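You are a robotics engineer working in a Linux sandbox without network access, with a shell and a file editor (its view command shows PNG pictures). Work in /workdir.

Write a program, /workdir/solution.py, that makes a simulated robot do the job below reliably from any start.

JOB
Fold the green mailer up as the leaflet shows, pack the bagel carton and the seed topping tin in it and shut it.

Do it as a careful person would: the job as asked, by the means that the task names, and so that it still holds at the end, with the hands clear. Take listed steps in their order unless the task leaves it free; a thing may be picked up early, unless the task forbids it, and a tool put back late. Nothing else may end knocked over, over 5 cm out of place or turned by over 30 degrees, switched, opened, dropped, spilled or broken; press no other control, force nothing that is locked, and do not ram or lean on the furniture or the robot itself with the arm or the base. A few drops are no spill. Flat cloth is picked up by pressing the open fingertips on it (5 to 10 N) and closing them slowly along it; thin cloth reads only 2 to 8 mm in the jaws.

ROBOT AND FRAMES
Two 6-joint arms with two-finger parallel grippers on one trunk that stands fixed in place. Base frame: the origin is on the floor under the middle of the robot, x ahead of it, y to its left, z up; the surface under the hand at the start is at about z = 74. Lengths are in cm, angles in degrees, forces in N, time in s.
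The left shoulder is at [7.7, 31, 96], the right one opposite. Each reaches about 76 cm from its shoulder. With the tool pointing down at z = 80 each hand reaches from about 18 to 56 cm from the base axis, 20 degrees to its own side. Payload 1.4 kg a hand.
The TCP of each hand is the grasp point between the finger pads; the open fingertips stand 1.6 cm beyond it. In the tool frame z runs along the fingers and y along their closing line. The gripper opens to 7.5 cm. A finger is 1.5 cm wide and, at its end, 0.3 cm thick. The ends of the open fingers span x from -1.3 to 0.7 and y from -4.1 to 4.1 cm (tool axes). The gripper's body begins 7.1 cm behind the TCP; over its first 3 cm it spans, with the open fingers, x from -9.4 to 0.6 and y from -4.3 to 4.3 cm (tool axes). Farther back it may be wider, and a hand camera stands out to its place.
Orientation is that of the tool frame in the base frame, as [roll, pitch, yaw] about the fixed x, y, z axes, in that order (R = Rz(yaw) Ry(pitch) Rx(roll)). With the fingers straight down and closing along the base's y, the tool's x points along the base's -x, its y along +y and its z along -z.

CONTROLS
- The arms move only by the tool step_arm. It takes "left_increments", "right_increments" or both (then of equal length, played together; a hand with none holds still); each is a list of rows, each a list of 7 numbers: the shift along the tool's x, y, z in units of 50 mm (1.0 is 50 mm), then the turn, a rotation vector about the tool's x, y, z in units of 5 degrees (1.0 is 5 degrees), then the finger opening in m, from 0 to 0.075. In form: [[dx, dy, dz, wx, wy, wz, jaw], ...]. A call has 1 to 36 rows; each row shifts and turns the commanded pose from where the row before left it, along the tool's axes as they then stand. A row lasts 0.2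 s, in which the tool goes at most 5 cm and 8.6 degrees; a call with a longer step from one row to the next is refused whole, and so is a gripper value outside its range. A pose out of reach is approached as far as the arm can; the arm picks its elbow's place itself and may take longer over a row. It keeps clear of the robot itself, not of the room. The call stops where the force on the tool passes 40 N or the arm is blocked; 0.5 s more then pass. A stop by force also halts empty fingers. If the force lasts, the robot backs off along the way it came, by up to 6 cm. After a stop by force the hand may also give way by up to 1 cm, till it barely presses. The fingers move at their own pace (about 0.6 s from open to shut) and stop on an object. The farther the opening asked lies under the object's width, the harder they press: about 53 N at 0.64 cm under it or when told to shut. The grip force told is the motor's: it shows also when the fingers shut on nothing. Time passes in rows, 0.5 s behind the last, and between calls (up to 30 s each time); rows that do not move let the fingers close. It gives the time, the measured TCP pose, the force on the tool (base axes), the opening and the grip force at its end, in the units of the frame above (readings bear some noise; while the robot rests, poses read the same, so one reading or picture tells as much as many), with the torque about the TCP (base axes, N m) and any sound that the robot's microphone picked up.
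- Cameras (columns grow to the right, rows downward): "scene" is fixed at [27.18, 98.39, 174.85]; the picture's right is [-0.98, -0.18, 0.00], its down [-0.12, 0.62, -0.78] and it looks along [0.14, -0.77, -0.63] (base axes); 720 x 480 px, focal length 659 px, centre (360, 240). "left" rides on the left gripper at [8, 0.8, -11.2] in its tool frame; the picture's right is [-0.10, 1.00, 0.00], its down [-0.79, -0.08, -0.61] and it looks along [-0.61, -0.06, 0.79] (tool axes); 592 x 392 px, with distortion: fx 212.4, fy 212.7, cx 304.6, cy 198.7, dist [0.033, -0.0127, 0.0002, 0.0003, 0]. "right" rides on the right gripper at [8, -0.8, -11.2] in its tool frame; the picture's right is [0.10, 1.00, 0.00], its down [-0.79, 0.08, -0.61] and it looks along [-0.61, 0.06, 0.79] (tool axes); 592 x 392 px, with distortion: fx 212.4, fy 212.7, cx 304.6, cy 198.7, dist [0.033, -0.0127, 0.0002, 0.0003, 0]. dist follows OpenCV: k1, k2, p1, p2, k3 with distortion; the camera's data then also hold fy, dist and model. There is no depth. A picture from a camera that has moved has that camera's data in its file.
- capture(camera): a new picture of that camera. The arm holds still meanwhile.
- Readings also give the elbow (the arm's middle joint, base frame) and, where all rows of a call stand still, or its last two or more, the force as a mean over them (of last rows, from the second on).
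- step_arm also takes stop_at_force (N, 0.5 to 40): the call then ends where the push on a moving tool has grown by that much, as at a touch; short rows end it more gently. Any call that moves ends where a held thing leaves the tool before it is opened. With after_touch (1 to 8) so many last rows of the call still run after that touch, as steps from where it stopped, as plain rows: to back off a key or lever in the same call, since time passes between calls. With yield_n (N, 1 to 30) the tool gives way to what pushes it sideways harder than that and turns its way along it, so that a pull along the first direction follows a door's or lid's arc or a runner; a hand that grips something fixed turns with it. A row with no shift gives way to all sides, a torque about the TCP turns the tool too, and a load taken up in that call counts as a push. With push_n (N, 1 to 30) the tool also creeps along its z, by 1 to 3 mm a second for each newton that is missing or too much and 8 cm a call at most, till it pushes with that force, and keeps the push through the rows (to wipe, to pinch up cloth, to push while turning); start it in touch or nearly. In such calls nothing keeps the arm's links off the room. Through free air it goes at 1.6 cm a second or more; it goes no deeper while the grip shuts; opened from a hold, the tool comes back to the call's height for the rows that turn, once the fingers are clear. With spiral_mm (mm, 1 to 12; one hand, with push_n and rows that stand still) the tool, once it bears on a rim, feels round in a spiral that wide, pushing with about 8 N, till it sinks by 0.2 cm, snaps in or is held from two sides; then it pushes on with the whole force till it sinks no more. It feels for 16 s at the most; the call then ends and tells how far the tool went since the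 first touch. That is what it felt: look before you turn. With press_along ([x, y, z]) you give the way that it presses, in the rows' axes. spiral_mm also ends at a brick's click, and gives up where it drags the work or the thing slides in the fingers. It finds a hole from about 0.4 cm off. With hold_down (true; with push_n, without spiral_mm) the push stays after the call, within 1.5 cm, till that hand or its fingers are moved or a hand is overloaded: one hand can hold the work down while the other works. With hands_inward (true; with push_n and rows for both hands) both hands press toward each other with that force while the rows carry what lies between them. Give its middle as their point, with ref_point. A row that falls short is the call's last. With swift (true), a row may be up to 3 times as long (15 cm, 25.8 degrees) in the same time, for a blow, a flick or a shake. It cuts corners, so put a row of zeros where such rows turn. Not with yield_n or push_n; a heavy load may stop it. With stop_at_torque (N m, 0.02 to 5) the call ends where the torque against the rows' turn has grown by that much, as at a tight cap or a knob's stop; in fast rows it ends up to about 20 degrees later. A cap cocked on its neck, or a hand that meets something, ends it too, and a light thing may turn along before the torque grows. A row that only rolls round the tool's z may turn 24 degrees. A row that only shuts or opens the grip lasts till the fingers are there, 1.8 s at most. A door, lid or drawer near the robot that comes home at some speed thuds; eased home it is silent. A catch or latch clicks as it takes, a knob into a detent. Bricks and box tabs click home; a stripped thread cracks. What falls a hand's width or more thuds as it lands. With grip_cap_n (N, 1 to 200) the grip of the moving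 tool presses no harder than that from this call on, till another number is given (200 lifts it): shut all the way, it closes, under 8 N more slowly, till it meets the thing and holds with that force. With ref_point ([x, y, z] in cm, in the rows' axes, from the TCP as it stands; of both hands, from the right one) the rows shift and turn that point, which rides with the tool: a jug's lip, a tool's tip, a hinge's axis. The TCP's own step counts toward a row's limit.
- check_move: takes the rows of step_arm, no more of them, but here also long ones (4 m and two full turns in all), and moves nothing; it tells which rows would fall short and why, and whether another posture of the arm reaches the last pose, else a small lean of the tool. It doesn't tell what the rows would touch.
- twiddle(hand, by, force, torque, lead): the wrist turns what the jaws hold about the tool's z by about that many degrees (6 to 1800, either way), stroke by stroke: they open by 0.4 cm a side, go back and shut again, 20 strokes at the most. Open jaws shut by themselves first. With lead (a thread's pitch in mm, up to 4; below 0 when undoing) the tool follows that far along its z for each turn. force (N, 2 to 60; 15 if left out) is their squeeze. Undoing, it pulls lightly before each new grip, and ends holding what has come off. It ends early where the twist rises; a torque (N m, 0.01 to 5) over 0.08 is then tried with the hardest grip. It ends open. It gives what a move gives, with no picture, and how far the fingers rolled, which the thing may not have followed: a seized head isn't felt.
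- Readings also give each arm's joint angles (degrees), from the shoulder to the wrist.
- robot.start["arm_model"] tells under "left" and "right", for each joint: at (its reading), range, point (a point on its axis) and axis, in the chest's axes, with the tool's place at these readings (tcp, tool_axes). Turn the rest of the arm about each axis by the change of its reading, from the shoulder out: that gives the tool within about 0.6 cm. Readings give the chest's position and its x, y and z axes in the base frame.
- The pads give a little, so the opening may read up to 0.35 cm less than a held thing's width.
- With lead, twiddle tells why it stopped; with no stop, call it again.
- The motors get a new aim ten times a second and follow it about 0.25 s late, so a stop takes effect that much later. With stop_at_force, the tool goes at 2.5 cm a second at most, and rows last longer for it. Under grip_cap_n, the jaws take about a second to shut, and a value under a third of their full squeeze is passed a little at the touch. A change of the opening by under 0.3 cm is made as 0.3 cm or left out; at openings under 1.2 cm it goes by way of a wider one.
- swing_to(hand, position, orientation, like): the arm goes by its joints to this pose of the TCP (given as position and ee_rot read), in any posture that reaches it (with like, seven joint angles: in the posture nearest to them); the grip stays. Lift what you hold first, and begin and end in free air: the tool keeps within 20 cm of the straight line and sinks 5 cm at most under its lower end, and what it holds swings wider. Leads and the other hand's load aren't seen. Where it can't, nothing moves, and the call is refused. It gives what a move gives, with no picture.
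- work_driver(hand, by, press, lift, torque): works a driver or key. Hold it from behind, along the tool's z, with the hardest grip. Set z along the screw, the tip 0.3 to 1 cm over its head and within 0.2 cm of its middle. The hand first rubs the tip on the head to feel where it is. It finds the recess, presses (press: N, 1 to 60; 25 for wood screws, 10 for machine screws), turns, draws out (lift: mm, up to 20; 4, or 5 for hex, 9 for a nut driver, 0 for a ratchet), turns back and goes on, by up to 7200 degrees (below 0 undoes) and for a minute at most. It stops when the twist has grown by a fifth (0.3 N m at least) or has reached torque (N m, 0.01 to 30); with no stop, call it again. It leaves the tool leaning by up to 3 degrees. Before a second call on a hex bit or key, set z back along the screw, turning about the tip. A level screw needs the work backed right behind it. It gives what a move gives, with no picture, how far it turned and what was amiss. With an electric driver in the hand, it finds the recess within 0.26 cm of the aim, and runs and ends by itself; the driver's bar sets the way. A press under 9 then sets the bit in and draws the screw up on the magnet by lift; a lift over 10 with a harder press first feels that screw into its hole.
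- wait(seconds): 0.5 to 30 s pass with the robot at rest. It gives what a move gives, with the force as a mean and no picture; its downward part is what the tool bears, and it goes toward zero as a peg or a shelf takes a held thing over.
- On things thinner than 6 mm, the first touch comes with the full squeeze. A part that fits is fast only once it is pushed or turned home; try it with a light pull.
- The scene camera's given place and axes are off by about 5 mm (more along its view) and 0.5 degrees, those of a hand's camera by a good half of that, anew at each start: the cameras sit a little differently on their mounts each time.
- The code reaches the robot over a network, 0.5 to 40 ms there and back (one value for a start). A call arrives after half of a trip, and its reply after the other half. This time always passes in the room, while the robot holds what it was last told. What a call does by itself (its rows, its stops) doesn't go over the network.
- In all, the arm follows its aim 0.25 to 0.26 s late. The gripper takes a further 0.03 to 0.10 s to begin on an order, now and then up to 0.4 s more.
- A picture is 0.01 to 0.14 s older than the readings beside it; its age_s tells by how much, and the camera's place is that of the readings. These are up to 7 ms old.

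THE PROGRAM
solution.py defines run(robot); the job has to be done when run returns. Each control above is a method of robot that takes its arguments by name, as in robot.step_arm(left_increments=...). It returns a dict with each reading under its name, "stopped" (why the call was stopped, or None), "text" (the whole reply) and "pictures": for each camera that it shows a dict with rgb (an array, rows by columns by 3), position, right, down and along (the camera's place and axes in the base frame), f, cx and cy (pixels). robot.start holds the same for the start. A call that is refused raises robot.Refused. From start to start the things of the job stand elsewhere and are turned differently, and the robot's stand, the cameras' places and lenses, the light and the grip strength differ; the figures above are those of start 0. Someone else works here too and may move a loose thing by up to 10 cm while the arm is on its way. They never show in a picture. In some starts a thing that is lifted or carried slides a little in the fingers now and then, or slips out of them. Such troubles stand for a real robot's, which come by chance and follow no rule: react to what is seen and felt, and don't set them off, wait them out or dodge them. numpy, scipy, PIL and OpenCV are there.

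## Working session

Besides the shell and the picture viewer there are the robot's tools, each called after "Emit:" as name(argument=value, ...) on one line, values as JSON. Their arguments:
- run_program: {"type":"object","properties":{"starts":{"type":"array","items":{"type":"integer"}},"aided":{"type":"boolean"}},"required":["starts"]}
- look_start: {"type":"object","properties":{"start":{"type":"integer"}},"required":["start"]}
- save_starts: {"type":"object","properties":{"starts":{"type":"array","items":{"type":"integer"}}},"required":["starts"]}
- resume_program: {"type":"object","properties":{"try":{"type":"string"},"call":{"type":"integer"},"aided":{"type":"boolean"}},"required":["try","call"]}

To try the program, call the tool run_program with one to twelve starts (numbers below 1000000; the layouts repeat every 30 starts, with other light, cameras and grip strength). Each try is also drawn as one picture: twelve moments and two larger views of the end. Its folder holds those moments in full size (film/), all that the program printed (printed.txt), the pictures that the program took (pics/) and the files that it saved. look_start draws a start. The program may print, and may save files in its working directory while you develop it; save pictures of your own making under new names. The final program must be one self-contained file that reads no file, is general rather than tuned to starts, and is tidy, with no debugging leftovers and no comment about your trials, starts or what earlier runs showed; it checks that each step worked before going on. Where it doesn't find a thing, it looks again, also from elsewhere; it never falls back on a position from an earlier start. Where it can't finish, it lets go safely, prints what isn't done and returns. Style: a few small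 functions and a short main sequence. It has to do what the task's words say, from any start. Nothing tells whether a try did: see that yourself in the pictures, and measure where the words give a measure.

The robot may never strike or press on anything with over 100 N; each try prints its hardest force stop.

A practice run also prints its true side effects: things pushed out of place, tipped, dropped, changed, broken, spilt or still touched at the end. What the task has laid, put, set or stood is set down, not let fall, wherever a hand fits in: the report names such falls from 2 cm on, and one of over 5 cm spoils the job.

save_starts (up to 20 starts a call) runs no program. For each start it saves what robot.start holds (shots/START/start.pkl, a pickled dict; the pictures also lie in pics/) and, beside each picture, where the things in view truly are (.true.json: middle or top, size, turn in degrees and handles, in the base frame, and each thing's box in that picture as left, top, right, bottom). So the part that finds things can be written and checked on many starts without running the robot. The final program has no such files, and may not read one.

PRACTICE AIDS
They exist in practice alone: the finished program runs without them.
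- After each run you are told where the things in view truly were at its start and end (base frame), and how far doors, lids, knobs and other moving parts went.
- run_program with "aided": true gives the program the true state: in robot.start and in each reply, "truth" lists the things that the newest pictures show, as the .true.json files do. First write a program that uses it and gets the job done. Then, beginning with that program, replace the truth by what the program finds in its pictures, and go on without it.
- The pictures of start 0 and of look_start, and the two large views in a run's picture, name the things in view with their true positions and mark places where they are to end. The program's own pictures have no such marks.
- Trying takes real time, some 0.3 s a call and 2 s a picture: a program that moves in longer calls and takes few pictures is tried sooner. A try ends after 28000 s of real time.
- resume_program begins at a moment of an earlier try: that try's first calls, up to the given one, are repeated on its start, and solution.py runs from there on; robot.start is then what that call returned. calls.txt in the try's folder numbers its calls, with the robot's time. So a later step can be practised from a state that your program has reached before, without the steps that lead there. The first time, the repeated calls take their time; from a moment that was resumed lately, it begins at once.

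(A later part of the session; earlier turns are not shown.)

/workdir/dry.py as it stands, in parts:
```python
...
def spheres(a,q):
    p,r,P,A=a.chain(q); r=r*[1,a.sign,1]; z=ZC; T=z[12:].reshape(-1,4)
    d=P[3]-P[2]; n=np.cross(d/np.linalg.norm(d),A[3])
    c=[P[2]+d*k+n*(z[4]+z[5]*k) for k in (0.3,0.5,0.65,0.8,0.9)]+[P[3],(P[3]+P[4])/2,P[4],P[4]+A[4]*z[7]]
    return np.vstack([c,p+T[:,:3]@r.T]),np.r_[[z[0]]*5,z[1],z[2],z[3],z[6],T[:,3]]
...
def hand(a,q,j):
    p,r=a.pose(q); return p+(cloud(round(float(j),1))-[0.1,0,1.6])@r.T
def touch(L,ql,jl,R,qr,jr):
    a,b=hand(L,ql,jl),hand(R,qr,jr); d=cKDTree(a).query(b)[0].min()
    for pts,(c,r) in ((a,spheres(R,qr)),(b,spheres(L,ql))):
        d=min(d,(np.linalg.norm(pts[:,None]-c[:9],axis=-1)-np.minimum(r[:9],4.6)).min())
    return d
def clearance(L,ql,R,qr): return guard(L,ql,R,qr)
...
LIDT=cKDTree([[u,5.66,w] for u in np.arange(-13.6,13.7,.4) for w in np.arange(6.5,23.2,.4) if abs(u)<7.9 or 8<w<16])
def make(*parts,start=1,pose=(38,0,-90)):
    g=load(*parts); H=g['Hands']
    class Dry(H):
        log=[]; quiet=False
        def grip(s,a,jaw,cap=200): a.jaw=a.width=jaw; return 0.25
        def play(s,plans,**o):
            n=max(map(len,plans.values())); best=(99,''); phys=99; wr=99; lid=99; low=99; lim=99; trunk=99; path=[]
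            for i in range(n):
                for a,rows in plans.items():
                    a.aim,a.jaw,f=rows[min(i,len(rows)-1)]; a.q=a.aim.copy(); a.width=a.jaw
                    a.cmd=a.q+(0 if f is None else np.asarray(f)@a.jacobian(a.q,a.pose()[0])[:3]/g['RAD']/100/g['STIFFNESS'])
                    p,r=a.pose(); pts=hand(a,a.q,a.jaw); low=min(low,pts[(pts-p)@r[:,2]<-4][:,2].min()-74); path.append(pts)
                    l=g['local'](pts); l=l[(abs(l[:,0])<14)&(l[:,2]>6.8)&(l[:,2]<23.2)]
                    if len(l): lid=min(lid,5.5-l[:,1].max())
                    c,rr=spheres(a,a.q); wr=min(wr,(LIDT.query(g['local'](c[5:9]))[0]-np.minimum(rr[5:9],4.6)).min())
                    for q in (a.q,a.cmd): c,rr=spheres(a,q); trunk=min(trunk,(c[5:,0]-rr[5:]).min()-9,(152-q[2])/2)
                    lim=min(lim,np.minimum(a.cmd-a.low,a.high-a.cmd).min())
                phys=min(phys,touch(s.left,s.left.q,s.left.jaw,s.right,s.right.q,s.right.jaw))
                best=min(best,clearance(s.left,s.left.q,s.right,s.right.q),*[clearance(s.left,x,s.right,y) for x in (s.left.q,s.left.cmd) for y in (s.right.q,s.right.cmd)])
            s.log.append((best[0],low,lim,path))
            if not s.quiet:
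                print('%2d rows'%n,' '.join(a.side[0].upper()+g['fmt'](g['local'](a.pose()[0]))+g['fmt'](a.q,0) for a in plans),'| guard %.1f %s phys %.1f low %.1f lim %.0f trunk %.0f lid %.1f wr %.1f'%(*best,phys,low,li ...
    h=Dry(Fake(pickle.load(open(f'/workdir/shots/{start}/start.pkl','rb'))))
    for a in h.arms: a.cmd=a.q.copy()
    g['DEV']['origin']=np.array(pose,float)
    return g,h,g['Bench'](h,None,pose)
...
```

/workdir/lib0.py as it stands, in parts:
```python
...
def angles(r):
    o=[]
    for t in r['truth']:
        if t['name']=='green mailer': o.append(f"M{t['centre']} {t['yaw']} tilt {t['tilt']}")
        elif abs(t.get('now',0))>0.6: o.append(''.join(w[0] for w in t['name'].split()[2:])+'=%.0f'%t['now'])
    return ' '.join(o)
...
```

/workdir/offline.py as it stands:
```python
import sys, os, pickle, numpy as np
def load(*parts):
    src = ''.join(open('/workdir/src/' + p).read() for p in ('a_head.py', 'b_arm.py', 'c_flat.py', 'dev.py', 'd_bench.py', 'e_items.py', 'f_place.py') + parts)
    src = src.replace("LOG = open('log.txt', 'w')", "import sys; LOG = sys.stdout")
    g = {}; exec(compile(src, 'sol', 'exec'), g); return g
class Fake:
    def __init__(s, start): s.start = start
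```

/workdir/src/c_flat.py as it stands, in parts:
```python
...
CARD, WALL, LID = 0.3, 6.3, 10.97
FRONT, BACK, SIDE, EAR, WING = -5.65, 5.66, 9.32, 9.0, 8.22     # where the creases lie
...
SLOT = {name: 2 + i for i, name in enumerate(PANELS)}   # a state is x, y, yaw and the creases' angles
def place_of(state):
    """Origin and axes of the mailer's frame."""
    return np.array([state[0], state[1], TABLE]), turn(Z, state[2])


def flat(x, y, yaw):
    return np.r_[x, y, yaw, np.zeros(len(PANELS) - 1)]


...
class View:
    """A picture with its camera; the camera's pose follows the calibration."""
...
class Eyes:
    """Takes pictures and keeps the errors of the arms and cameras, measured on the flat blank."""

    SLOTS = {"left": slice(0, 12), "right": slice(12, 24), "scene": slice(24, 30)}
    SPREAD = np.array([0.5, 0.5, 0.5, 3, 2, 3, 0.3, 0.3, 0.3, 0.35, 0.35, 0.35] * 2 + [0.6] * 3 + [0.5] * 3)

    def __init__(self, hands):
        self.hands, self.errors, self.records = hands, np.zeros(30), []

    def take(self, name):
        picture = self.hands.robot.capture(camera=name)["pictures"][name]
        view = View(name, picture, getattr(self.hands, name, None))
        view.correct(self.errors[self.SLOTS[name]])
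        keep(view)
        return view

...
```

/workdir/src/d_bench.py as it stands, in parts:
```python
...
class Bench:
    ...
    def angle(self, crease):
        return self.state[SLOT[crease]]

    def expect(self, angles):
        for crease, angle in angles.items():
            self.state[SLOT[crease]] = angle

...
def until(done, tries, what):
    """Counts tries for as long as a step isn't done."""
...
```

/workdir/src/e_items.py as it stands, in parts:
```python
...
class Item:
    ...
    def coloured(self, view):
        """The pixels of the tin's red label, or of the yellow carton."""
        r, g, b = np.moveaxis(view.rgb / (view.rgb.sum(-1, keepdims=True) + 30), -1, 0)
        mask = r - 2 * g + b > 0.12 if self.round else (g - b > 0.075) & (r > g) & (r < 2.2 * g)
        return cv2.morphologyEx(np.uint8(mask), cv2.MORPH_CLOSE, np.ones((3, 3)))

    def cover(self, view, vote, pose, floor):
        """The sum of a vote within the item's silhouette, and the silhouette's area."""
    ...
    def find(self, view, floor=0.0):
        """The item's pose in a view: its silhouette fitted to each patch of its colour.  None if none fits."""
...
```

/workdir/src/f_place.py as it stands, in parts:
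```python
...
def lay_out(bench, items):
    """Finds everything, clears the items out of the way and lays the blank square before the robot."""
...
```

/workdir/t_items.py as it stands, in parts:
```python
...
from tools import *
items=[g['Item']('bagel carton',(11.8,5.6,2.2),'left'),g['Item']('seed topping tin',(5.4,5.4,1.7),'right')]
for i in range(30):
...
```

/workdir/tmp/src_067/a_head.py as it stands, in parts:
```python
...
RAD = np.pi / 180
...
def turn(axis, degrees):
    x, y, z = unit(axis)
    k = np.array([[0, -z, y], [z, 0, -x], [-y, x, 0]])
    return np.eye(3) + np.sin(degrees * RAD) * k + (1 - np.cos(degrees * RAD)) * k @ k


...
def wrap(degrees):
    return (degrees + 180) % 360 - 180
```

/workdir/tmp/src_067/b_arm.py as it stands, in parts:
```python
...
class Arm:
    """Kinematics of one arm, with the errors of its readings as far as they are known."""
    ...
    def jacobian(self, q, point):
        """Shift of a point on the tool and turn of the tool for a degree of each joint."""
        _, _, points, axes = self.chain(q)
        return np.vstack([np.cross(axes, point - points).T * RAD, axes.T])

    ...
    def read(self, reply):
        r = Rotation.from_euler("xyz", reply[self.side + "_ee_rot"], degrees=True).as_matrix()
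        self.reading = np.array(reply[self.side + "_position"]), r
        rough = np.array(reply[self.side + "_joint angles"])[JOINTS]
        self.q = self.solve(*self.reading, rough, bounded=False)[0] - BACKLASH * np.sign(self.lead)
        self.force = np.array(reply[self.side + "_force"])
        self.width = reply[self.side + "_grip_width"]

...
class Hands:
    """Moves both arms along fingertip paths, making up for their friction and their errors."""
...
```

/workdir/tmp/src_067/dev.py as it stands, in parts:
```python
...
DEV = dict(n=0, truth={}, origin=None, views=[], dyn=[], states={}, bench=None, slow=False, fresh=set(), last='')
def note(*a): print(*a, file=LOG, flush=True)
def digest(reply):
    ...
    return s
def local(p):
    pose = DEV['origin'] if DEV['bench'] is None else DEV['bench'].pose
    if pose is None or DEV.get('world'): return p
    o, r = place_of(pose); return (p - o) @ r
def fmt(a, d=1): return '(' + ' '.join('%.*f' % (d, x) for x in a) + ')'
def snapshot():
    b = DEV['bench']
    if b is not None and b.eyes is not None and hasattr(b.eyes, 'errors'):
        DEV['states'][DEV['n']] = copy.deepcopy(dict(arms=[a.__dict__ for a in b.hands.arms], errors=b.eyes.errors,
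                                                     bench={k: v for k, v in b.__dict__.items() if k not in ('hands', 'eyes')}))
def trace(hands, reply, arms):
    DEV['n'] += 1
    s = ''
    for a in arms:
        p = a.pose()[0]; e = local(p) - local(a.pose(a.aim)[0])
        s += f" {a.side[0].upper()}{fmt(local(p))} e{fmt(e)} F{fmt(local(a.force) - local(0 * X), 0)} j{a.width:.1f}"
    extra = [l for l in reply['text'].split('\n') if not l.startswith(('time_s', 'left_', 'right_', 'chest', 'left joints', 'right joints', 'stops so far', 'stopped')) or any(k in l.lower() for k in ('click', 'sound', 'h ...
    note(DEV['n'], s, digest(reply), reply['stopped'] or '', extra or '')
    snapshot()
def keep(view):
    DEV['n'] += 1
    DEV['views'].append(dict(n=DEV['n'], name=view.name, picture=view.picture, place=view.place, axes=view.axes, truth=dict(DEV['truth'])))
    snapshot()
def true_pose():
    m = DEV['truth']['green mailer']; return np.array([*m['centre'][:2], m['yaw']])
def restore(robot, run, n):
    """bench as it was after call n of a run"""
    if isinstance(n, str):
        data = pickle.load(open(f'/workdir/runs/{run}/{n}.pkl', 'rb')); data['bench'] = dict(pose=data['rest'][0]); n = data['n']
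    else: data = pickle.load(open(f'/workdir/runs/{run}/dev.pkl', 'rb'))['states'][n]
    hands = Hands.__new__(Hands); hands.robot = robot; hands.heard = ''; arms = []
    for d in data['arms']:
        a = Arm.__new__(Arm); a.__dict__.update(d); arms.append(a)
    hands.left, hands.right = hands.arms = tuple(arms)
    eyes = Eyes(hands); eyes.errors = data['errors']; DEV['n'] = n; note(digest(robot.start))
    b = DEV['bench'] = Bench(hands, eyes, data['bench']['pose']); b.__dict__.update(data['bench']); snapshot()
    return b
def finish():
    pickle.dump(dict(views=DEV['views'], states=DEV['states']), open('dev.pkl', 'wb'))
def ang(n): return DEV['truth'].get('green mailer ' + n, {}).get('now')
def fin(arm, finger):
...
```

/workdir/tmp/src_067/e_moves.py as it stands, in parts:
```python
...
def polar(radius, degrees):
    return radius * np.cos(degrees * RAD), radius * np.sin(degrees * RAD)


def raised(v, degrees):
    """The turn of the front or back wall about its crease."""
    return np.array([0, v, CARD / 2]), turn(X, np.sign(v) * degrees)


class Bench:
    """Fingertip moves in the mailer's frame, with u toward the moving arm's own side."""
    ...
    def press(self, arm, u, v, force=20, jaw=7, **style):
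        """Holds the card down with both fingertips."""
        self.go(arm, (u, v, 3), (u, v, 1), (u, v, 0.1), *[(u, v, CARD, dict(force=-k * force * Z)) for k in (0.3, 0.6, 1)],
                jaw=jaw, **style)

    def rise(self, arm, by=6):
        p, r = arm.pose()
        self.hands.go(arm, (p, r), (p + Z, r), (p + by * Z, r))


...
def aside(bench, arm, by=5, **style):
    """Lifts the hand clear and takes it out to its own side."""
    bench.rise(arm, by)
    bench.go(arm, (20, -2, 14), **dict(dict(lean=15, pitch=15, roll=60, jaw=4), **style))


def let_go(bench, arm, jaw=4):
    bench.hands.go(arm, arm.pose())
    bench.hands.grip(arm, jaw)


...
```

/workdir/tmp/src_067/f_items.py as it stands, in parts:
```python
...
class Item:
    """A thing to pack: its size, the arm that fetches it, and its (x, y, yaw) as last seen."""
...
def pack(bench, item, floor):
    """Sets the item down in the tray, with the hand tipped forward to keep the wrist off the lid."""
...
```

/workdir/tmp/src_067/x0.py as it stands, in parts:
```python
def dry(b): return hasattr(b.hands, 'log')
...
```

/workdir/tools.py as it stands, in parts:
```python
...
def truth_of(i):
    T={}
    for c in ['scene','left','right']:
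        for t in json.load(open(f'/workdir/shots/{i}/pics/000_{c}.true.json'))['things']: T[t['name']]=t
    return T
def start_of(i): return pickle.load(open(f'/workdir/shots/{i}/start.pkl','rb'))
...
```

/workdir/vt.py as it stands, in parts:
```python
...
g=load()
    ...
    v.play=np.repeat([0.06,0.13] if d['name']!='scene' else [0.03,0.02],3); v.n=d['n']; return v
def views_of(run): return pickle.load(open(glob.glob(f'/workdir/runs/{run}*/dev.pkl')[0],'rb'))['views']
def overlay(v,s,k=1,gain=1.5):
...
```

```bash
cd /workdir; cat > tmp/t.py <<'EOF'
import sys; sys.path.insert(0,'/workdir')
from vt import *
from tools import *
it=g['Item']('bagel carton',(11.8,5.6,2.2),'left')
rows=[]
for i in range(30):
    T=truth_of(i); st=start_of(i)
    for cam in ('scene','left'):
        v=g['View'](cam,st['pictures'][cam],None); p=it.find(v)
        if p is None: continue
        r,gg,b=np.moveaxis(v.rgb/(v.rgb.sum(-1,keepdims=True)+30),-1,0); c=it.coloured(v)
        n=it.cover(v,c*1.0,p,0); y=it.cover(v,c*(gg-b),p,0)[0]/n[0]; o=it.cover(v,c*(r-gg),p,0)[0]/n[0]; bag=it.cover(v,1.0*((r-gg)>0.11),p,0)[0]/n[0]
        rows.append((np.linalg.norm(p[:2]-T[it.name]['centre'][:2])>8,y,o,n[0]/n[1],bag,i,cam))
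for r in sorted(rows)[:6]+sorted(rows)[-6:]: print(r[0],'%.3f %.3f %.2f %.2f'%r[1:5],r[5:])
print(min(r[4] for r in rows if not r[0]), sorted(round(r[3],2) for r in rows if not r[0])[:10])
EOF
python3 tmp/t.py
```

```text
False 0.104 0.057 0.90 0.08 (28, 'scene')
False 0.107 0.045 0.87 0.03 (18, 'scene')
False 0.109 0.041 0.90 0.03 (22, 'scene')
False 0.111 0.058 0.89 0.13 (18, 'left')
False 0.111 0.051 0.93 0.09 (11, 'left')
False 0.114 0.060 0.93 0.13 (25, 'left')
False 0.133 0.058 1.01 0.12 (7, 'scene')
False 0.134 0.055 0.99 0.09 (9, 'scene')
False 0.135 0.055 1.01 0.12 (14, 'scene')
True 0.076 0.074 0.67 0.00 (2, 'left')
True 0.077 0.075 0.99 0.00 (9, 'left')
True 0.078 0.083 0.85 0.00 (24, 'scene')
0.01098806764529144 [np.float64(0.52), np.float64(0.56), np.float64(0.59), np.float64(0.65), np.float64(0.75), np.float64(0.83), np.float64(0.87), np.float64(0.87), np.float64(0.89), np.float64(0.89)]
```

```bash
cd /workdir; sed -i 's/(g - b > 0.075) & (r > g) & (r < 2.2 \* g)/(g - b > 0.075) \& (r > g) \& (2 * g - r - b > 0.02)/' src/e_items.py; python3 tmp/t.py | cut -c1-150 | tail -5; rm src/e_moves.py src/f_items.py src/d_place.py src/survey.py src/x2.py src/x0.py src/xr.py
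cat > src/g_fold.py <<'EOF'

# ---------------------------------------------------------------- ears, front wall and back wall

class Flap:
    """A panel that lies flat: a point on its crease, the way it points (X or -Y) and its length."""

    def __init__(self, u, v, out, length, **style):
        self.crease, self.out, self.length = np.array([u, v, 0.0]), out, length
        self.style = dict(dict(finger=-1) if out[0] else dict(finger=1, roll=90), **style)

    def at(self, angle, beyond=0, up=0, push=0, down=0, lift=0, **style):
        """A point by the panel's free edge when it stands at an angle, with forces along it, down and across it."""
        ray, onward = (self.out * np.cos(a * RAD) + Z * np.sin(a * RAD) for a in (angle, angle + 90))
        return (*(self.crease + (self.length + beyond) * ray + up * Z), dict(force=lift * onward - push * ray - down * Z, **style))


def peel(bench, arm, flap):
    """Lifts a flat ear by friction on its edge, far enough for it to stay ajar."""
    at = flap.at
    bench.go(arm, at(0, 1.2, 3, lean=10), at(0, 1.0, 1), at(0, 0.9, 0.4), at(0, 0.8), at(0, 0.7, down=2), at(0, 0.3, push=1, down=2),
             at(0, push=2, down=2), at(0, push=4, down=2), at(0, push=4, down=1), jaw=7, **flap.style)
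    bench.go(arm, at(2, push=4, lean=10), at(7, push=4), at(15, push=4, lean=6), at(25, push=4, lean=0), at(35, push=3, lean=-5),
             at(42, push=3, lean=-8), at(42, 1.0), at(30, 2.0, lean=5), jaw=7, **flap.style)


def fold_over(bench, arm, flap):
    """Gets under an ear that is ajar and presses it right over, so that it springs back to upright."""
    at = flap.at
    bench.go(arm, at(15, 2, lean=32), at(0, 1.3, 1), at(0, 0.8, 0.4), at(0, 0.2, 0.4), at(1, -0.2, 0.4), at(8, -0.6, 0.2), at(20, -1.0),
             *[at(angle, -1.4) for angle in range(35, 156, 20)], at(165, -1.4, 0.2), at(171, -1.4, 0.2), at(171, -1.4, 0.1), **flap.style)
    bench.go(arm, at(150, -1.4, lean=32), at(120, -1.2), at(90, -0.8), at(70, 0), at(70, 3), **flap.style)


def stand_back_ear(bench, arm, other):
    """Creases an ear of the back wall, so that it stands up as a handle."""
    name, ear = arm.side + " back ear", Flap(EAR, 8.7, X, 4.95, pitch=10)

    def look():
        bench.go(arm, (16, 10, 7), lean=10, pitch=10, jaw=7)
        bench.look(arm, at=[name])
    bench.go(other, (5, 2, 9), lean=30, roll=90, jaw=7)
    bench.press(other, 5, 2, 18, lean=30, roll=90)
    look()
    for _ in until(lambda: bench.angle(name) > 75, 8, f"the {name} does not stand"):
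        if bench.angle(name) < 8:
            peel(bench, arm, ear)
        else:
            fold_over(bench, arm, ear)
            bench.expect({name: 88})
            bench.rise(arm, 2)
        look()
    bench.aside(arm, 2)
    bench.aside(other, 8)


def loosen_front_wall(bench):
    """Holds the front wall down and lifts the rest by the standing back ear, which leaves the wall ajar."""
    left, right = bench.hands.arms
    bench.press(left, 5, -8.6, 16, jaw=3, lean=20, roll=90)
    grasp = EAR, 8.2, 2.2
    bench.go(right, (EAR, 8, 9), grasp, pitch=8, jaw=4.5)
    bench.hands.grip(right, 0, 12)
    lifts = [(*grasp, dict(fold=raised(FRONT, -a), pitch=8 - a / 2, force=f * Z))
             for a, f in ((5, 1), (15, 2), (35, 2), (62, 2), (62, 2), (28, 0), (15, 0), (4, 0), (0, 0))]
    bench.go(right, *lifts[:6])
    bench.go(left, (5, -8.6, 0.5), (5, -10, 2), (5, -13, 6), jaw=3, lean=20, roll=90)
    bench.go(right, *lifts[6:])
    bench.hands.grip(right, 4)
    bench.aside(right, 6)
    bench.aside(left, 3)


def crease_front_wall(bench, dwell):
    """Pushes the front wall, which is ajar, up and right over, so that it springs back to upright."""
    left, right = bench.hands.arms
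    front = Flap(3.5, FRONT, -Y, 6.05, lean=8, pitch=27)
    at = front.at
    bench.go(left, (2, 6.4, 10), lean=30, roll=90, jaw=7)
    bench.press(left, 2, 6.4, 22, lean=30, roll=90)
    if bench.angle("front") < 60:
        start = [at(30, 3, pitch=27), at(15, 1.5), at(6, 0.4), at(18, 0, -1.3),
                 *[at(angle, 0, -1.3, lift=lift, push=0.5) for angle, lift in ((25, 1), (35, 2), (45, 3), (60, 3), (75, 3))]]
    else:
        start = [at(55, 4, pitch=27), at(50, -0.5)]
    bench.go(right, (14, -10, 9, dict(pitch=10)), *start, *[at(angle, -1.2, lift=3, lean=angle / 9) for angle in (90, 110, 130, 150)],
             at(163, -1.2, 0.2), at(170, -1.2, 0.2), *[at(172, -1.2, 0.1)] * dwell, **front.style)
    bench.go(right, at(150, -1.2, lean=17), at(120, -1.2), at(90, -0.8), at(70, 0), at(70, 3), **front.style)
    bench.aside(right, 2)
    bench.aside(left, 9)


def stand_front_wall(bench):
    for i in until(lambda: bench.angle("front") > 80, 6, "the front wall does not stand"):
        if bench.angle("front") < 17:
            loosen_front_wall(bench)
            bench.expect({"front": 25})
        else:
            crease_front_wall(bench, 3 * i)
            bench.expect({"front": 86})
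        bench.look(*bench.hands.arms, at=["front"])


def fold_front_ear(bench, arm, other):
    """Sweeps an ear of the standing front wall round and pinches it flat against the wall, which the other hand holds."""
    def at(angle, radius=3.3, w=2.8, **style):
        u, v = polar(radius, angle)
        return EAR + u, FRONT + v, w, style
    name, hold, style = arm.side + " front ear", (5, FRONT - 0.4, 3.8), dict(lean=35, pitch=-5, roll=90, jaw=7, finger=-1)
    for _ in until(lambda: bench.angle(name) > 72, 3, f"the {name} does not stay in"):
        bench.go(other, (*hold[:2], 10), hold, (*hold, dict(jaw=0)), hold, hold, (*hold, dict(force=-6 * Z)), (*hold, dict(force=-12 * Z)),
                 lean=30, pitch=6, roll=90, jaw=4)
        bench.look(arm)
        bench.go(arm, at(-75, 4, 9, jaw=0), at(-75, 4), at(-60), at(-40), at(-20, jaw=2), at(0, jaw=4), at(20, jaw=7),
                 *[at(angle) for angle in range(40, 141, 20)], **style)
        bench.go(arm, at(150, jaw=5), at(160, jaw=3), at(170, jaw=1.5), at(174, jaw=0.8), at(174), at(174), **style)
        bench.go(arm, at(160, jaw=3), at(130, jaw=6), at(90), at(60), at(60, w=9), **style)
        bench.let_go(other)
        bench.aside(other, 6)
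        bench.aside(arm, 2)
        bench.expect({name: 90})
        bench.look(arm, other, at=[name, "front"])


def raise_back_wall(bench):
    """Turns the back wall up by its ears: halfway with the right hand, the rest with the left, which keeps hold."""
    def at(angle, along, out, pitch, down=0):
        return EAR, BACK + along, CARD / 2 + out, dict(fold=raised(BACK, angle), pitch=pitch, force=-down * Z)
    hands = bench.hands
    left, right = hands.arms
    bench.go(right, (EAR + 2, 7, 11, dict(pitch=6)), at(0, 3, 8, 5), at(0, 3, 2.8, 5), jaw=4)
    hands.grip(right, 0)
    bench.go(right, *[at(angle, 3, 2.8, 5, 2) for angle in (8, 20, 32, 43, 43)])
    bench.go(left, (EAR + 2, 4, 12, dict(pitch=6)), at(42, 7.3, 7.8, -38), at(42, 3.3, 2.8, -38), jaw=4)
    hands.grip(left, 0)
    bench.let_go(right)
    bench.go(right, (EAR, 2, 9), (18, -3, 12, dict(pitch=30, lean=15, roll=50, jaw=7)), pitch=45, jaw=4)
    bench.go(left, *[at(angle, 3.3, 2.8, -38, 4) for angle in (55, 68, 80, 89, 89)])
    bench.expect({"back": 88})
    bench.look(right, at=["back", "lid"])


# ---------------------------------------------------------------- side walls

def roll_side(bench, arm, other, hold, pitch):
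    """Raises a side wall and rolls its inner half over the ears.  The other hand pinches the mailer at hold."""
    side = Flap(SIDE, 0, X, 12.9, lean=45, pitch=25, finger=1)
    at = side.at

    def tip_up(degrees):
        bench.go(other, hold, hold, pitch=pitch, fold=(SIDE * X, turn(Y, degrees)), force=-4 * Z * (degrees == 0))

    def over(angle, lean, jaw=7.4):
        u, w = polar(4.6, angle)
        return 8.85 + u, 0, 6.6 + w, dict(lean=lean, pitch=36, jaw=jaw, force=np.array([-w, 0, u]) / 2)
    bench.go(arm, at(0, 3, 6), at(0, 2.5, 1), **side.style)
    tip_up(7)
    bench.go(arm, at(0, 1, 0.7), at(0, -0.6, 0.7), at(6, -0.5, 0.3), **side.style)
    tip_up(0)
    bench.go(arm, *[at(angle, -0.4, -1.3 * np.cos(angle * RAD), lift=1) for angle in (20, 32, 45)],
             at(58, -1.3, lift=1, pitch=32, lean=38), at(72, -1.5, lift=1, lean=30, jaw=3), at(86, -1.7, lift=1, lean=24, jaw=7.4),
             at(98, -1.7, lift=1, lean=20), speed=1.5, **side.style)
    bench.go(arm, over(120, 18), over(140, 14), over(160, 10), over(180, 8), over(200, 8, 7), over(222, 5, 5), over(242, 2, 3.4),
             over(255, 0, 2.4), over(266, 0, 1.6), speed=0.9, **side.style)
    bench.hands.grip(arm, 0)
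    bench.go(arm, (EAR, 0, 2.4), (EAR, 0, 2.4), pitch=36)
    bench.expect({f"{arm.side} {name}": 90 for name in ("outer", "top", "inner")})


def leave_side(bench, arm, v=0):
    bench.let_go(arm, 2.6)
    bench.go(arm, (EAR, min(v, 0) - 1.5, 5 + v), (EAR, -3, 9), jaw=2.6, pitch=36)


def lock_side(bench, arm):
    """Strokes the inner half of the rolled wall down until its tabs are in their slots, and presses them home."""
    hands = bench.hands
    hands.heard = ""
    for i in until(lambda: hands.heard.count("click") >= 2, 6, f"the {arm.side} wall's tabs have not clicked"):
        if i:
            bench.aside(arm, 1)
            bench.look(arm)
            bench.go(arm, (EAR, -3, 9), (EAR, -2, 5), jaw=3, pitch=24)
        hands.grip(arm, 2)
        bench.go(arm, (EAR, -1.5, 3.6), jaw=2, pitch=24)
        hands.grip(arm, 0, 7)
        bench.go(arm, *[(EAR, -1.5, w, dict(force=-f * Z)) for w, f in ((3.6, 8), (3.5, 14), (3.1, 17), (2.6, 18), (2.1, 18), (1.6, 18), (1.4, 18))], pitch=24)
        leave_side(bench, arm)
        bench.go(arm, (8.8, -1, 9), (8.8, -1, 7.3), *[(8.8, -1, 6.6, dict(force=-f * Z)) for f in (5, 12, 20, 20, 0)], (8.8, -1, 9), pitch=15, roll=90)
    bench.aside(arm, 1)


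def right_side(bench):
    left, right = bench.hands.arms
    roll_side(bench, right, left, (EAR, 2.9, 3.5), 51)
    lock_side(bench, right)
    bench.look(right)


def left_side(bench):
    left, right = bench.hands.arms
    bench.go(right, (EAR, -3, 9), (EAR, -2, 5), (EAR, 0, 2.6), jaw=3, pitch=36)
    bench.hands.grip(right, 0)
    bench.let_go(left, 3)
    bench.go(left, (EAR, 0, 7), (EAR + 1, -2, 10), pitch=51, jaw=3)
    bench.aside(left, 1)
    bench.look(left)
    roll_side(bench, left, right, (EAR, 0, 2.6), 36)
    leave_side(bench, right)
    bench.aside(right, 1)
    lock_side(bench, left)
    bench.look(left, right, at=["lid"])


# ---------------------------------------------------------------- the lid

BESIDE = dict(lean=60, pitch=0, roll=90)


def crease_wing(bench, arm):
    """Sweeps a wing of the standing lid round and pinches it flat against the lid."""
    def at(angle, radius=3.8, **style):
        u, v = polar(radius, angle)
        return WING + u, BACK - v, 13, style
    style = dict(BESIDE, jaw=7, finger=1)
    bench.go(arm, (18, 0, 16, dict(jaw=2)), (18, BACK + 2.5, 14), at(-35, 4.5), at(-15), at(0, jaw=4), at(20, jaw=7), speed=2.5, **style)
    bench.go(arm, *[at(angle) for angle in range(40, 141, 20)], at(150, jaw=5), at(160, jaw=3), at(170, jaw=1.5), at(174, jaw=1.2),
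             speed=1, **style)
    bench.hands.grip(arm, 0)


def fold_wings(bench):
    """Each hand holds the lid while the other creases the wing on its side."""
    hands, names = bench.hands, ["left wing", "right wing"]
    left, right = hands.arms
    bench.go(left, (18, 0, 16), (18, BACK, 15), (10, BACK + 0.2, 14), (5, BACK + 0.2, 13), jaw=5, **BESIDE)
    hands.grip(left, 0)
    bench.look(right)
    crease_wing(bench, right)
    hands.grip(left, 4)
    bench.go(left, (10, BACK, 14), (18, BACK, 15), jaw=4, **BESIDE)
    bench.expect({"right wing": 170})
    bench.look(left)
    crease_wing(bench, left)
    for arm in (right, left):
        hands.grip(arm, 2.5)
        bench.go(arm, (4.6, BACK - 1.5, 13, dict(jaw=5)), (6, BACK - 2.5, 13, dict(jaw=7.4)), (9, BACK - 2.5, 13), (14, BACK - 2.5, 14), speed=1.5, **BESIDE)
        bench.aside(arm, 1)
    bench.expect(dict.fromkeys(names, 100))
    bench.look(left, right, at=names)


def on_lid(lid, tuck, along, out=0.0, u=2, **style):
    """A point on the tuck flap, or before its crease on the lid, with the creases at these angles."""
    w, v = np.sum([polar(LID + min(along, 0), lid), polar(max(along, 0), lid + tuck), polar(out, lid + tuck - 90)], 0)
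    return u, BACK - v, CARD / 2 + WALL + w, style


def crease_tuck(bench, arm):
    """Pinches the tuck flap and turns it forward, bending the lid back to give the wrist room."""
    def at(lid, tuck, along=3.8):
        return on_lid(lid, tuck, along, over=max(lid + tuck, 3))
    style = dict(lean=25, roll=90)
    bench.go(arm, (16, 0, 24), (4, BACK - 0.5, 25), at(0, 0), over=10, jaw=4, speed=3, **style)
    bench.hands.grip(arm, 0)
    bench.go(arm, at(-10, 25), at(-25, 55), at(-42, 85), *[at(-58, 113)] * 6, at(-40, 85), at(-24, 62), speed=1.5, **style)
    bench.hands.grip(arm, 3)
    bench.go(arm, at(-24, 62, 8), jaw=3, **style)


def tuck_in(bench, arm):
    """Straddles the corner of lid and tuck flap, leads the flap into the tray and presses the lid down."""
    def at(lid, tuck, over, push):
        w, v = np.add(polar(push, lid + tuck + 90), polar(np.clip(lid / 20, 0, 2.5), lid + 90))
        return on_lid(lid, tuck, 3.9, 0.15, over=over, force=np.array([0, -v, w]))
    style = dict(lean=12, roll=90, jaw=4.4, finger=1)
    bench.go(arm, on_lid(-22, 60, 7, 2, over=25), on_lid(-22, 60, 4.5, 1.5), at(-18, 62, 22, 0), at(-8, 70, 20, 1), at(0, 82, 18, 2), at(8, 95, 16, 3),
             at(18, 106, 18, 4), at(30, 112, 22, 4.5), at(42, 114, 28, 4.5), at(52, 114, 34, 4.5), at(59, 114, 36, 4.5), at(66, 112, 32, 4.5),
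             at(72, 108, 26, 4), speed=0.7, **style)
    style.update(finger=-1, jaw=7.4, over=5)
    bench.go(arm, *[on_lid(lid, 0, -3, 0.15, force=-2 * Z) for lid in (72, 72, 72, 77, 83, 90)], on_lid(90, 0, -3, force=-6 * Z), speed=1, **style)
    bench.go(arm, on_lid(90, 0, -3, 1), on_lid(90, 0, -3, 8), speed=1, **style)


def shut_lid(bench):
    left, right = bench.hands.arms
    bench.go(left, (16, -3, 11), (8.75, -0.5, 9), (8.75, -0.5, 7.2), *[(8.75, -0.5, 6.7, dict(force=-f * Z)) for f in (4, 10, 18, 18)], lean=38, pitch=8)
    bench.look(right)
    crease_tuck(bench, right)
    bench.expect({"lid": -22, "tuck": 55})
    bench.look(right, at=["lid", "tuck"])
    tuck_in(bench, right)
    bench.go(left, (8.75, -0.5, 6.8), (11, -1, 10), lean=38, pitch=8)
    bench.aside(left, 1)
    bench.aside(right, 1)
    bench.expect({"lid": 90, "tuck": 90})
    bench.look(left, right, at=["lid", "tuck"])
EOF
python3 - <<'EOF'
s=open('/workdir/src/dev.py').read()
i=s.index('def local(p)')
s=s[:i]+'''def local(p):
    b = DEV['bench']
    if b is None or b.state is None or DEV.get('world'): return p
    o, r = place_of(b.state); return (p - o) @ r
def fmt(a, d=1): return '(' + ' '.join('%.*f' % (d, x) for x in a) + ')'
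def snapshot():
    b = DEV['bench']
    if b is not None and hasattr(b.eyes, 'errors'):
        DEV['states'][DEV['n']] = copy.deepcopy(dict(arms=[a.__dict__ for a in b.hands.arms], errors=b.eyes.errors, items=[i.pose for i in DEV['items']],
                                                     bench={k: v for k, v in b.__dict__.items() if k not in ('hands', 'eyes')}))
def trace(hands, reply, arms):
    DEV['n'] += 1
    s = ''
    for a in arms:
        p = a.pose()[0]; e = local(p) - local(a.pose(a.aim)[0])
        s += f" {a.side[0].upper()}{fmt(local(p))} e{fmt(e)} F{fmt(local(a.force) - local(0 * X), 0)} j{a.width:.1f}"
    extra = [l for l in reply['text'].split('\\n') if not l.startswith(('time_s', 'left_', 'right_', 'chest', 'left joints', 'right joints', 'stops so far', 'stopped')) or any(k in l.lower() for k in ('click', 'sound', 'hear', 'thud', 'snap'))]
    note(DEV['n'], s, digest(reply), reply['stopped'] or '', extra or '')
    snapshot()
def keep(view, reply):
    DEV['n'] += 1
    s = digest(reply)
    if s: note(DEV['n'], ' ', view.name, s)
    pic = dict(view.picture); pic['rgb'] = None
    DEV['views'].append(dict(n=DEV['n'], name=view.name, picture=pic, place=view.place, axes=view.axes, truth=dict(DEV['truth']),
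                             png=cv2.imencode('.png', view.picture['rgb'])[1] if DEV.get('png') else None))
    snapshot()
TNAME = {'front': 'front wall', 'back': 'back wall', 'lid': 'lid', 'tuck': 'tuck flap'}
for s_ in ('left', 'right'):
    TNAME.update({f'{s_} front ear': f'{s_} front ear', f'{s_} back ear': f'{s_} back ear', f'{s_} outer': f'{s_} outer wall', f'{s_} top': f'{s_} wall top', f'{s_} inner': f'{s_} inner wall', f'{s_} wing': f'{s_} lid wing'})
def true_state():
    T = DEV['truth']; m = T['green mailer']; s = flat(*m['centre'][:2], m['yaw'])
    for k, n in TNAME.items(): s[SLOT[k]] = T.get('green mailer ' + n, {}).get('now', 0)
    return s
def short(k): return ''.join(w[0] for w in k.split()) if ' ' in k else k
def compare(b, count='', at=()):
    snapshot()
    if 'green mailer' not in DEV['truth']:
        return note('  SEE', fmt(b.state[:3]), count, ' '.join('%s=%.0f' % (short(k), b.angle(k)) for k in TNAME if k in at or abs(b.angle(k)) > 3))
    t = true_state(); e = b.state - t; e[2] = wrap(e[2])
    note('  SEE', fmt(b.state[:3]), 'err', fmt(e[:3], 2), count, ' '.join('%s=%.0f/%.0f' % (short(k), b.angle(k), t[SLOT[k]]) for k in TNAME if k in at or abs(e[SLOT[k]]) > 4),
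         '!!' if np.linalg.norm(e[:2]) > 0.35 or abs(e[2]) > 1.5 else '')
def compare_item(item):
    t = DEV['truth'].get(item.name); snapshot()
    note('  ITEM', item.name[:5], None if item.pose is None else fmt(item.pose), t and fmt([*t['centre'], t['yaw']]))
def restore(robot, run, n):
    data = pickle.load(open(f'/workdir/runs/{run}/dev.pkl', 'rb')); views = [v for v in data['views'] if v['n'] <= n]; data = data['states'][n]
    if views: DEV['truth'] = views[-1]['truth']
    hands = Hands.__new__(Hands); hands.robot = robot; hands.heard = ''; arms = []
    for d in data['arms']:
        a = Arm.__new__(Arm); a.__dict__.update(d); arms.append(a)
    hands.left, hands.right = hands.arms = tuple(arms)
    eyes = Eyes(hands); eyes.errors = data['errors']; DEV['n'] = n; note(digest(robot.start))
    b = DEV['bench'] = Bench(hands, eyes); b.__dict__.update(data['bench'])
    for item, pose in zip(DEV['items'], data['items']): item.pose = pose
    snapshot()
    return b
def finish():
    pickle.dump(dict(views=DEV['views'], states=DEV['states']), open('dev.pkl', 'wb'))
def slow(b, on=True):
    def go(arm, *points, **style):
        for p in points:
            Bench.go(b, arm, p, **style); style.update(*p[3:])
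    if on: DEV['go'] = go
    else: DEV.pop('go', None)
'''
open('/workdir/src/dev.py','w').write(s)
s=open('/workdir/src/c_flat.py').read()
s=s.replace('''        picture = self.hands.robot.capture(camera=name)["pictures"][name]
        view = View(name, picture, getattr(self.hands, name, None))''','''        reply = self.hands.robot.capture(camera=name)
        view = View(name, reply["pictures"][name], getattr(self.hands, name, None))''').replace("keep(view)","keep(view, reply)  # dev")
open('/workdir/src/c_flat.py','w').write(s)
EOF
cat > src/xr.py <<'EOF'

def stages(b, items):
    L, R = b.hands.arms
    def first(): lay_out(b, items); DEV['world'] = False; b.aside(L, 1); b.aside(R, 1)
    def packing(i):
        for a in (L, R): b.go(a, (26, -4, 13), lean=15, roll=90, jaw=7)
        pack(b, items[i], CARD + 2.2 * i); b.look(L, R)
    return dict(lay=first, lbe=lambda: stand_back_ear(b, L, R), rbe=lambda: stand_back_ear(b, R, L), front=lambda: stand_front_wall(b),
                rfe=lambda: fold_front_ear(b, R, L), lfe=lambda: fold_front_ear(b, L, R), back=lambda: raise_back_wall(b),
                right=lambda: right_side(b), left=lambda: left_side(b), carton=lambda: packing(0), tin=lambda: packing(1),
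                wings=lambda: fold_wings(b), shut=lambda: shut_lid(b))
def run(robot):
    DEV['items'] = items = [Item("bagel carton", (11.8, 5.6, 2.2), "left"), Item("seed topping tin", (5.4, 5.4, 1.7), "right")]
    digest(robot.start)
    try:
        if FROM: b = restore(robot, *FROM[:2])
        else: hands = Hands(robot); b = DEV['bench'] = Bench(hands, Eyes(hands)); DEV['world'] = True
        todo = stages(b, items); names = list(todo)
        if 'custom' in globals(): return custom(b, items)
        for name in names[names.index(FROM[2]) if FROM else 0:names.index(UNTIL) + 1]:
            snapshot(); note('STAGE', name, DEV['n'])
            slow(b, name in SLOW)
            todo[name]()
        note('STAGE end', DEV['n'])
    except Trouble as e: note('TROUBLE', e)
    finally: finish()
EOF
cat > src/x1.py <<'EOF'
FROM, UNTIL, SLOW = None, 'shut', ()
EOF
cat > mk.sh <<'EOF'
#!/bin/bash
cd /workdir/src; cat a_head.py b_arm.py c_flat.py dev.py d_bench.py e_items.py f_place.py g_fold.py xr.py x1.py > ../solution.py; python3 -m py_compile ../solution.py
EOF
./mk.sh; ls runs/068_start23/pics | head -5
python3 - <<'EOF'
s=open('/workdir/dry.py').read()
i=s.index("def make(")
s=s[:i]+'''def make(pose=(38,0,-90),start=1):
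    g=load('g_fold.py','xr.py'); H=g['Hands']
    class Dry(H):
        log=[]; quiet=False
        def grip(s,a,jaw,cap=200): a.jaw=a.width=jaw; s.heard+='click'; return 0.25
        def settle(s,*a,**k): pass
        def play(s,plans,**o):
            n=max(map(len,plans.values())); best=(99,''); phys=99; wr=99; lid=99; low=99; lim=99; trunk=99
            for i in range(n):
                for a,rows in plans.items():
                    a.aim,a.jaw,f=rows[min(i,len(rows)-1)]; a.q=a.aim.copy(); a.width=a.jaw
                    a.cmd=a.q+(0 if f is None else np.asarray(f)@a.jacobian(a.q,a.pose()[0])[:3]/g['RAD']/100/g['STIFFNESS'])
                    p,r=a.pose(); pts=hand(a,a.q,a.jaw); low=min(low,pts[(pts-p)@r[:,2]<-4][:,2].min()-74)
                    l=g['local'](pts); l=l[(abs(l[:,0])<14)&(l[:,2]>6.8)&(l[:,2]<23.2)]
                    if len(l): lid=min(lid,5.5-l[:,1].max())
                    c,rr=spheres(a,a.q); wr=min(wr,(LIDT.query(g['local'](c[5:9]))[0]-np.minimum(rr[5:9],4.6)).min())
                    for q in (a.q,a.cmd): c,rr=spheres(a,q); trunk=min(trunk,(c[5:,0]-rr[5:]).min()-9,(152-q[2])/2)
                    lim=min(lim,np.minimum(a.cmd-a.low,a.high-a.cmd).min())
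                phys=min(phys,touch(s.left,s.left.q,s.left.jaw,s.right,s.right.q,s.right.jaw))
                best=min(best,clearance(s.left,s.left.q,s.right,s.right.q),*[clearance(s.left,x,s.right,y) for x in (s.left.q,s.left.cmd) for y in (s.right.q,s.right.cmd)])
            s.log.append((best[0],phys,low,lim,trunk,lid,wr))
            if not s.quiet:
                print('%2d rows'%n,' '.join(a.side[0].upper()+g['fmt'](g['local'](a.pose()[0]))+g['fmt'](a.q,0) for a in plans),'| guard %.1f %s phys %.1f low %.1f lim %.0f trunk %.0f lid %.1f wr %.1f'%(*best,phys,low,lim,trunk,lid,wr))
    h=Dry(Fake(pickle.load(open(f'/workdir/shots/{start}/start.pkl','rb'))))
    for a in h.arms: a.cmd=a.q.copy()
    b=g['DEV']['bench']=g['Bench'](h,None); b.state=g['flat'](*pose)
    def look(s,*arms,at=()):
        for k in at:
            if 'back ear' in k and s.angle(k)<10: s.state[g['SLOT'][k]]+=5
    g['Bench'].look=look
    return g,h,b
if __name__=='__main__':
    import sys
    show=sys.argv[1].split(',')
    for pose in sys.argv[2:] or ['39,0,-90']:
        g,h,b=make([float(x) for x in pose.split(',')]); print('POSE',pose)
        h.quiet=True
        for a in h.arms: b.go(a,(22,-5,14),lean=10,pitch=10,roll=30)
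        for name,f in g['stages'](b,None).items():
            if name in ('lay','carton','tin'): continue
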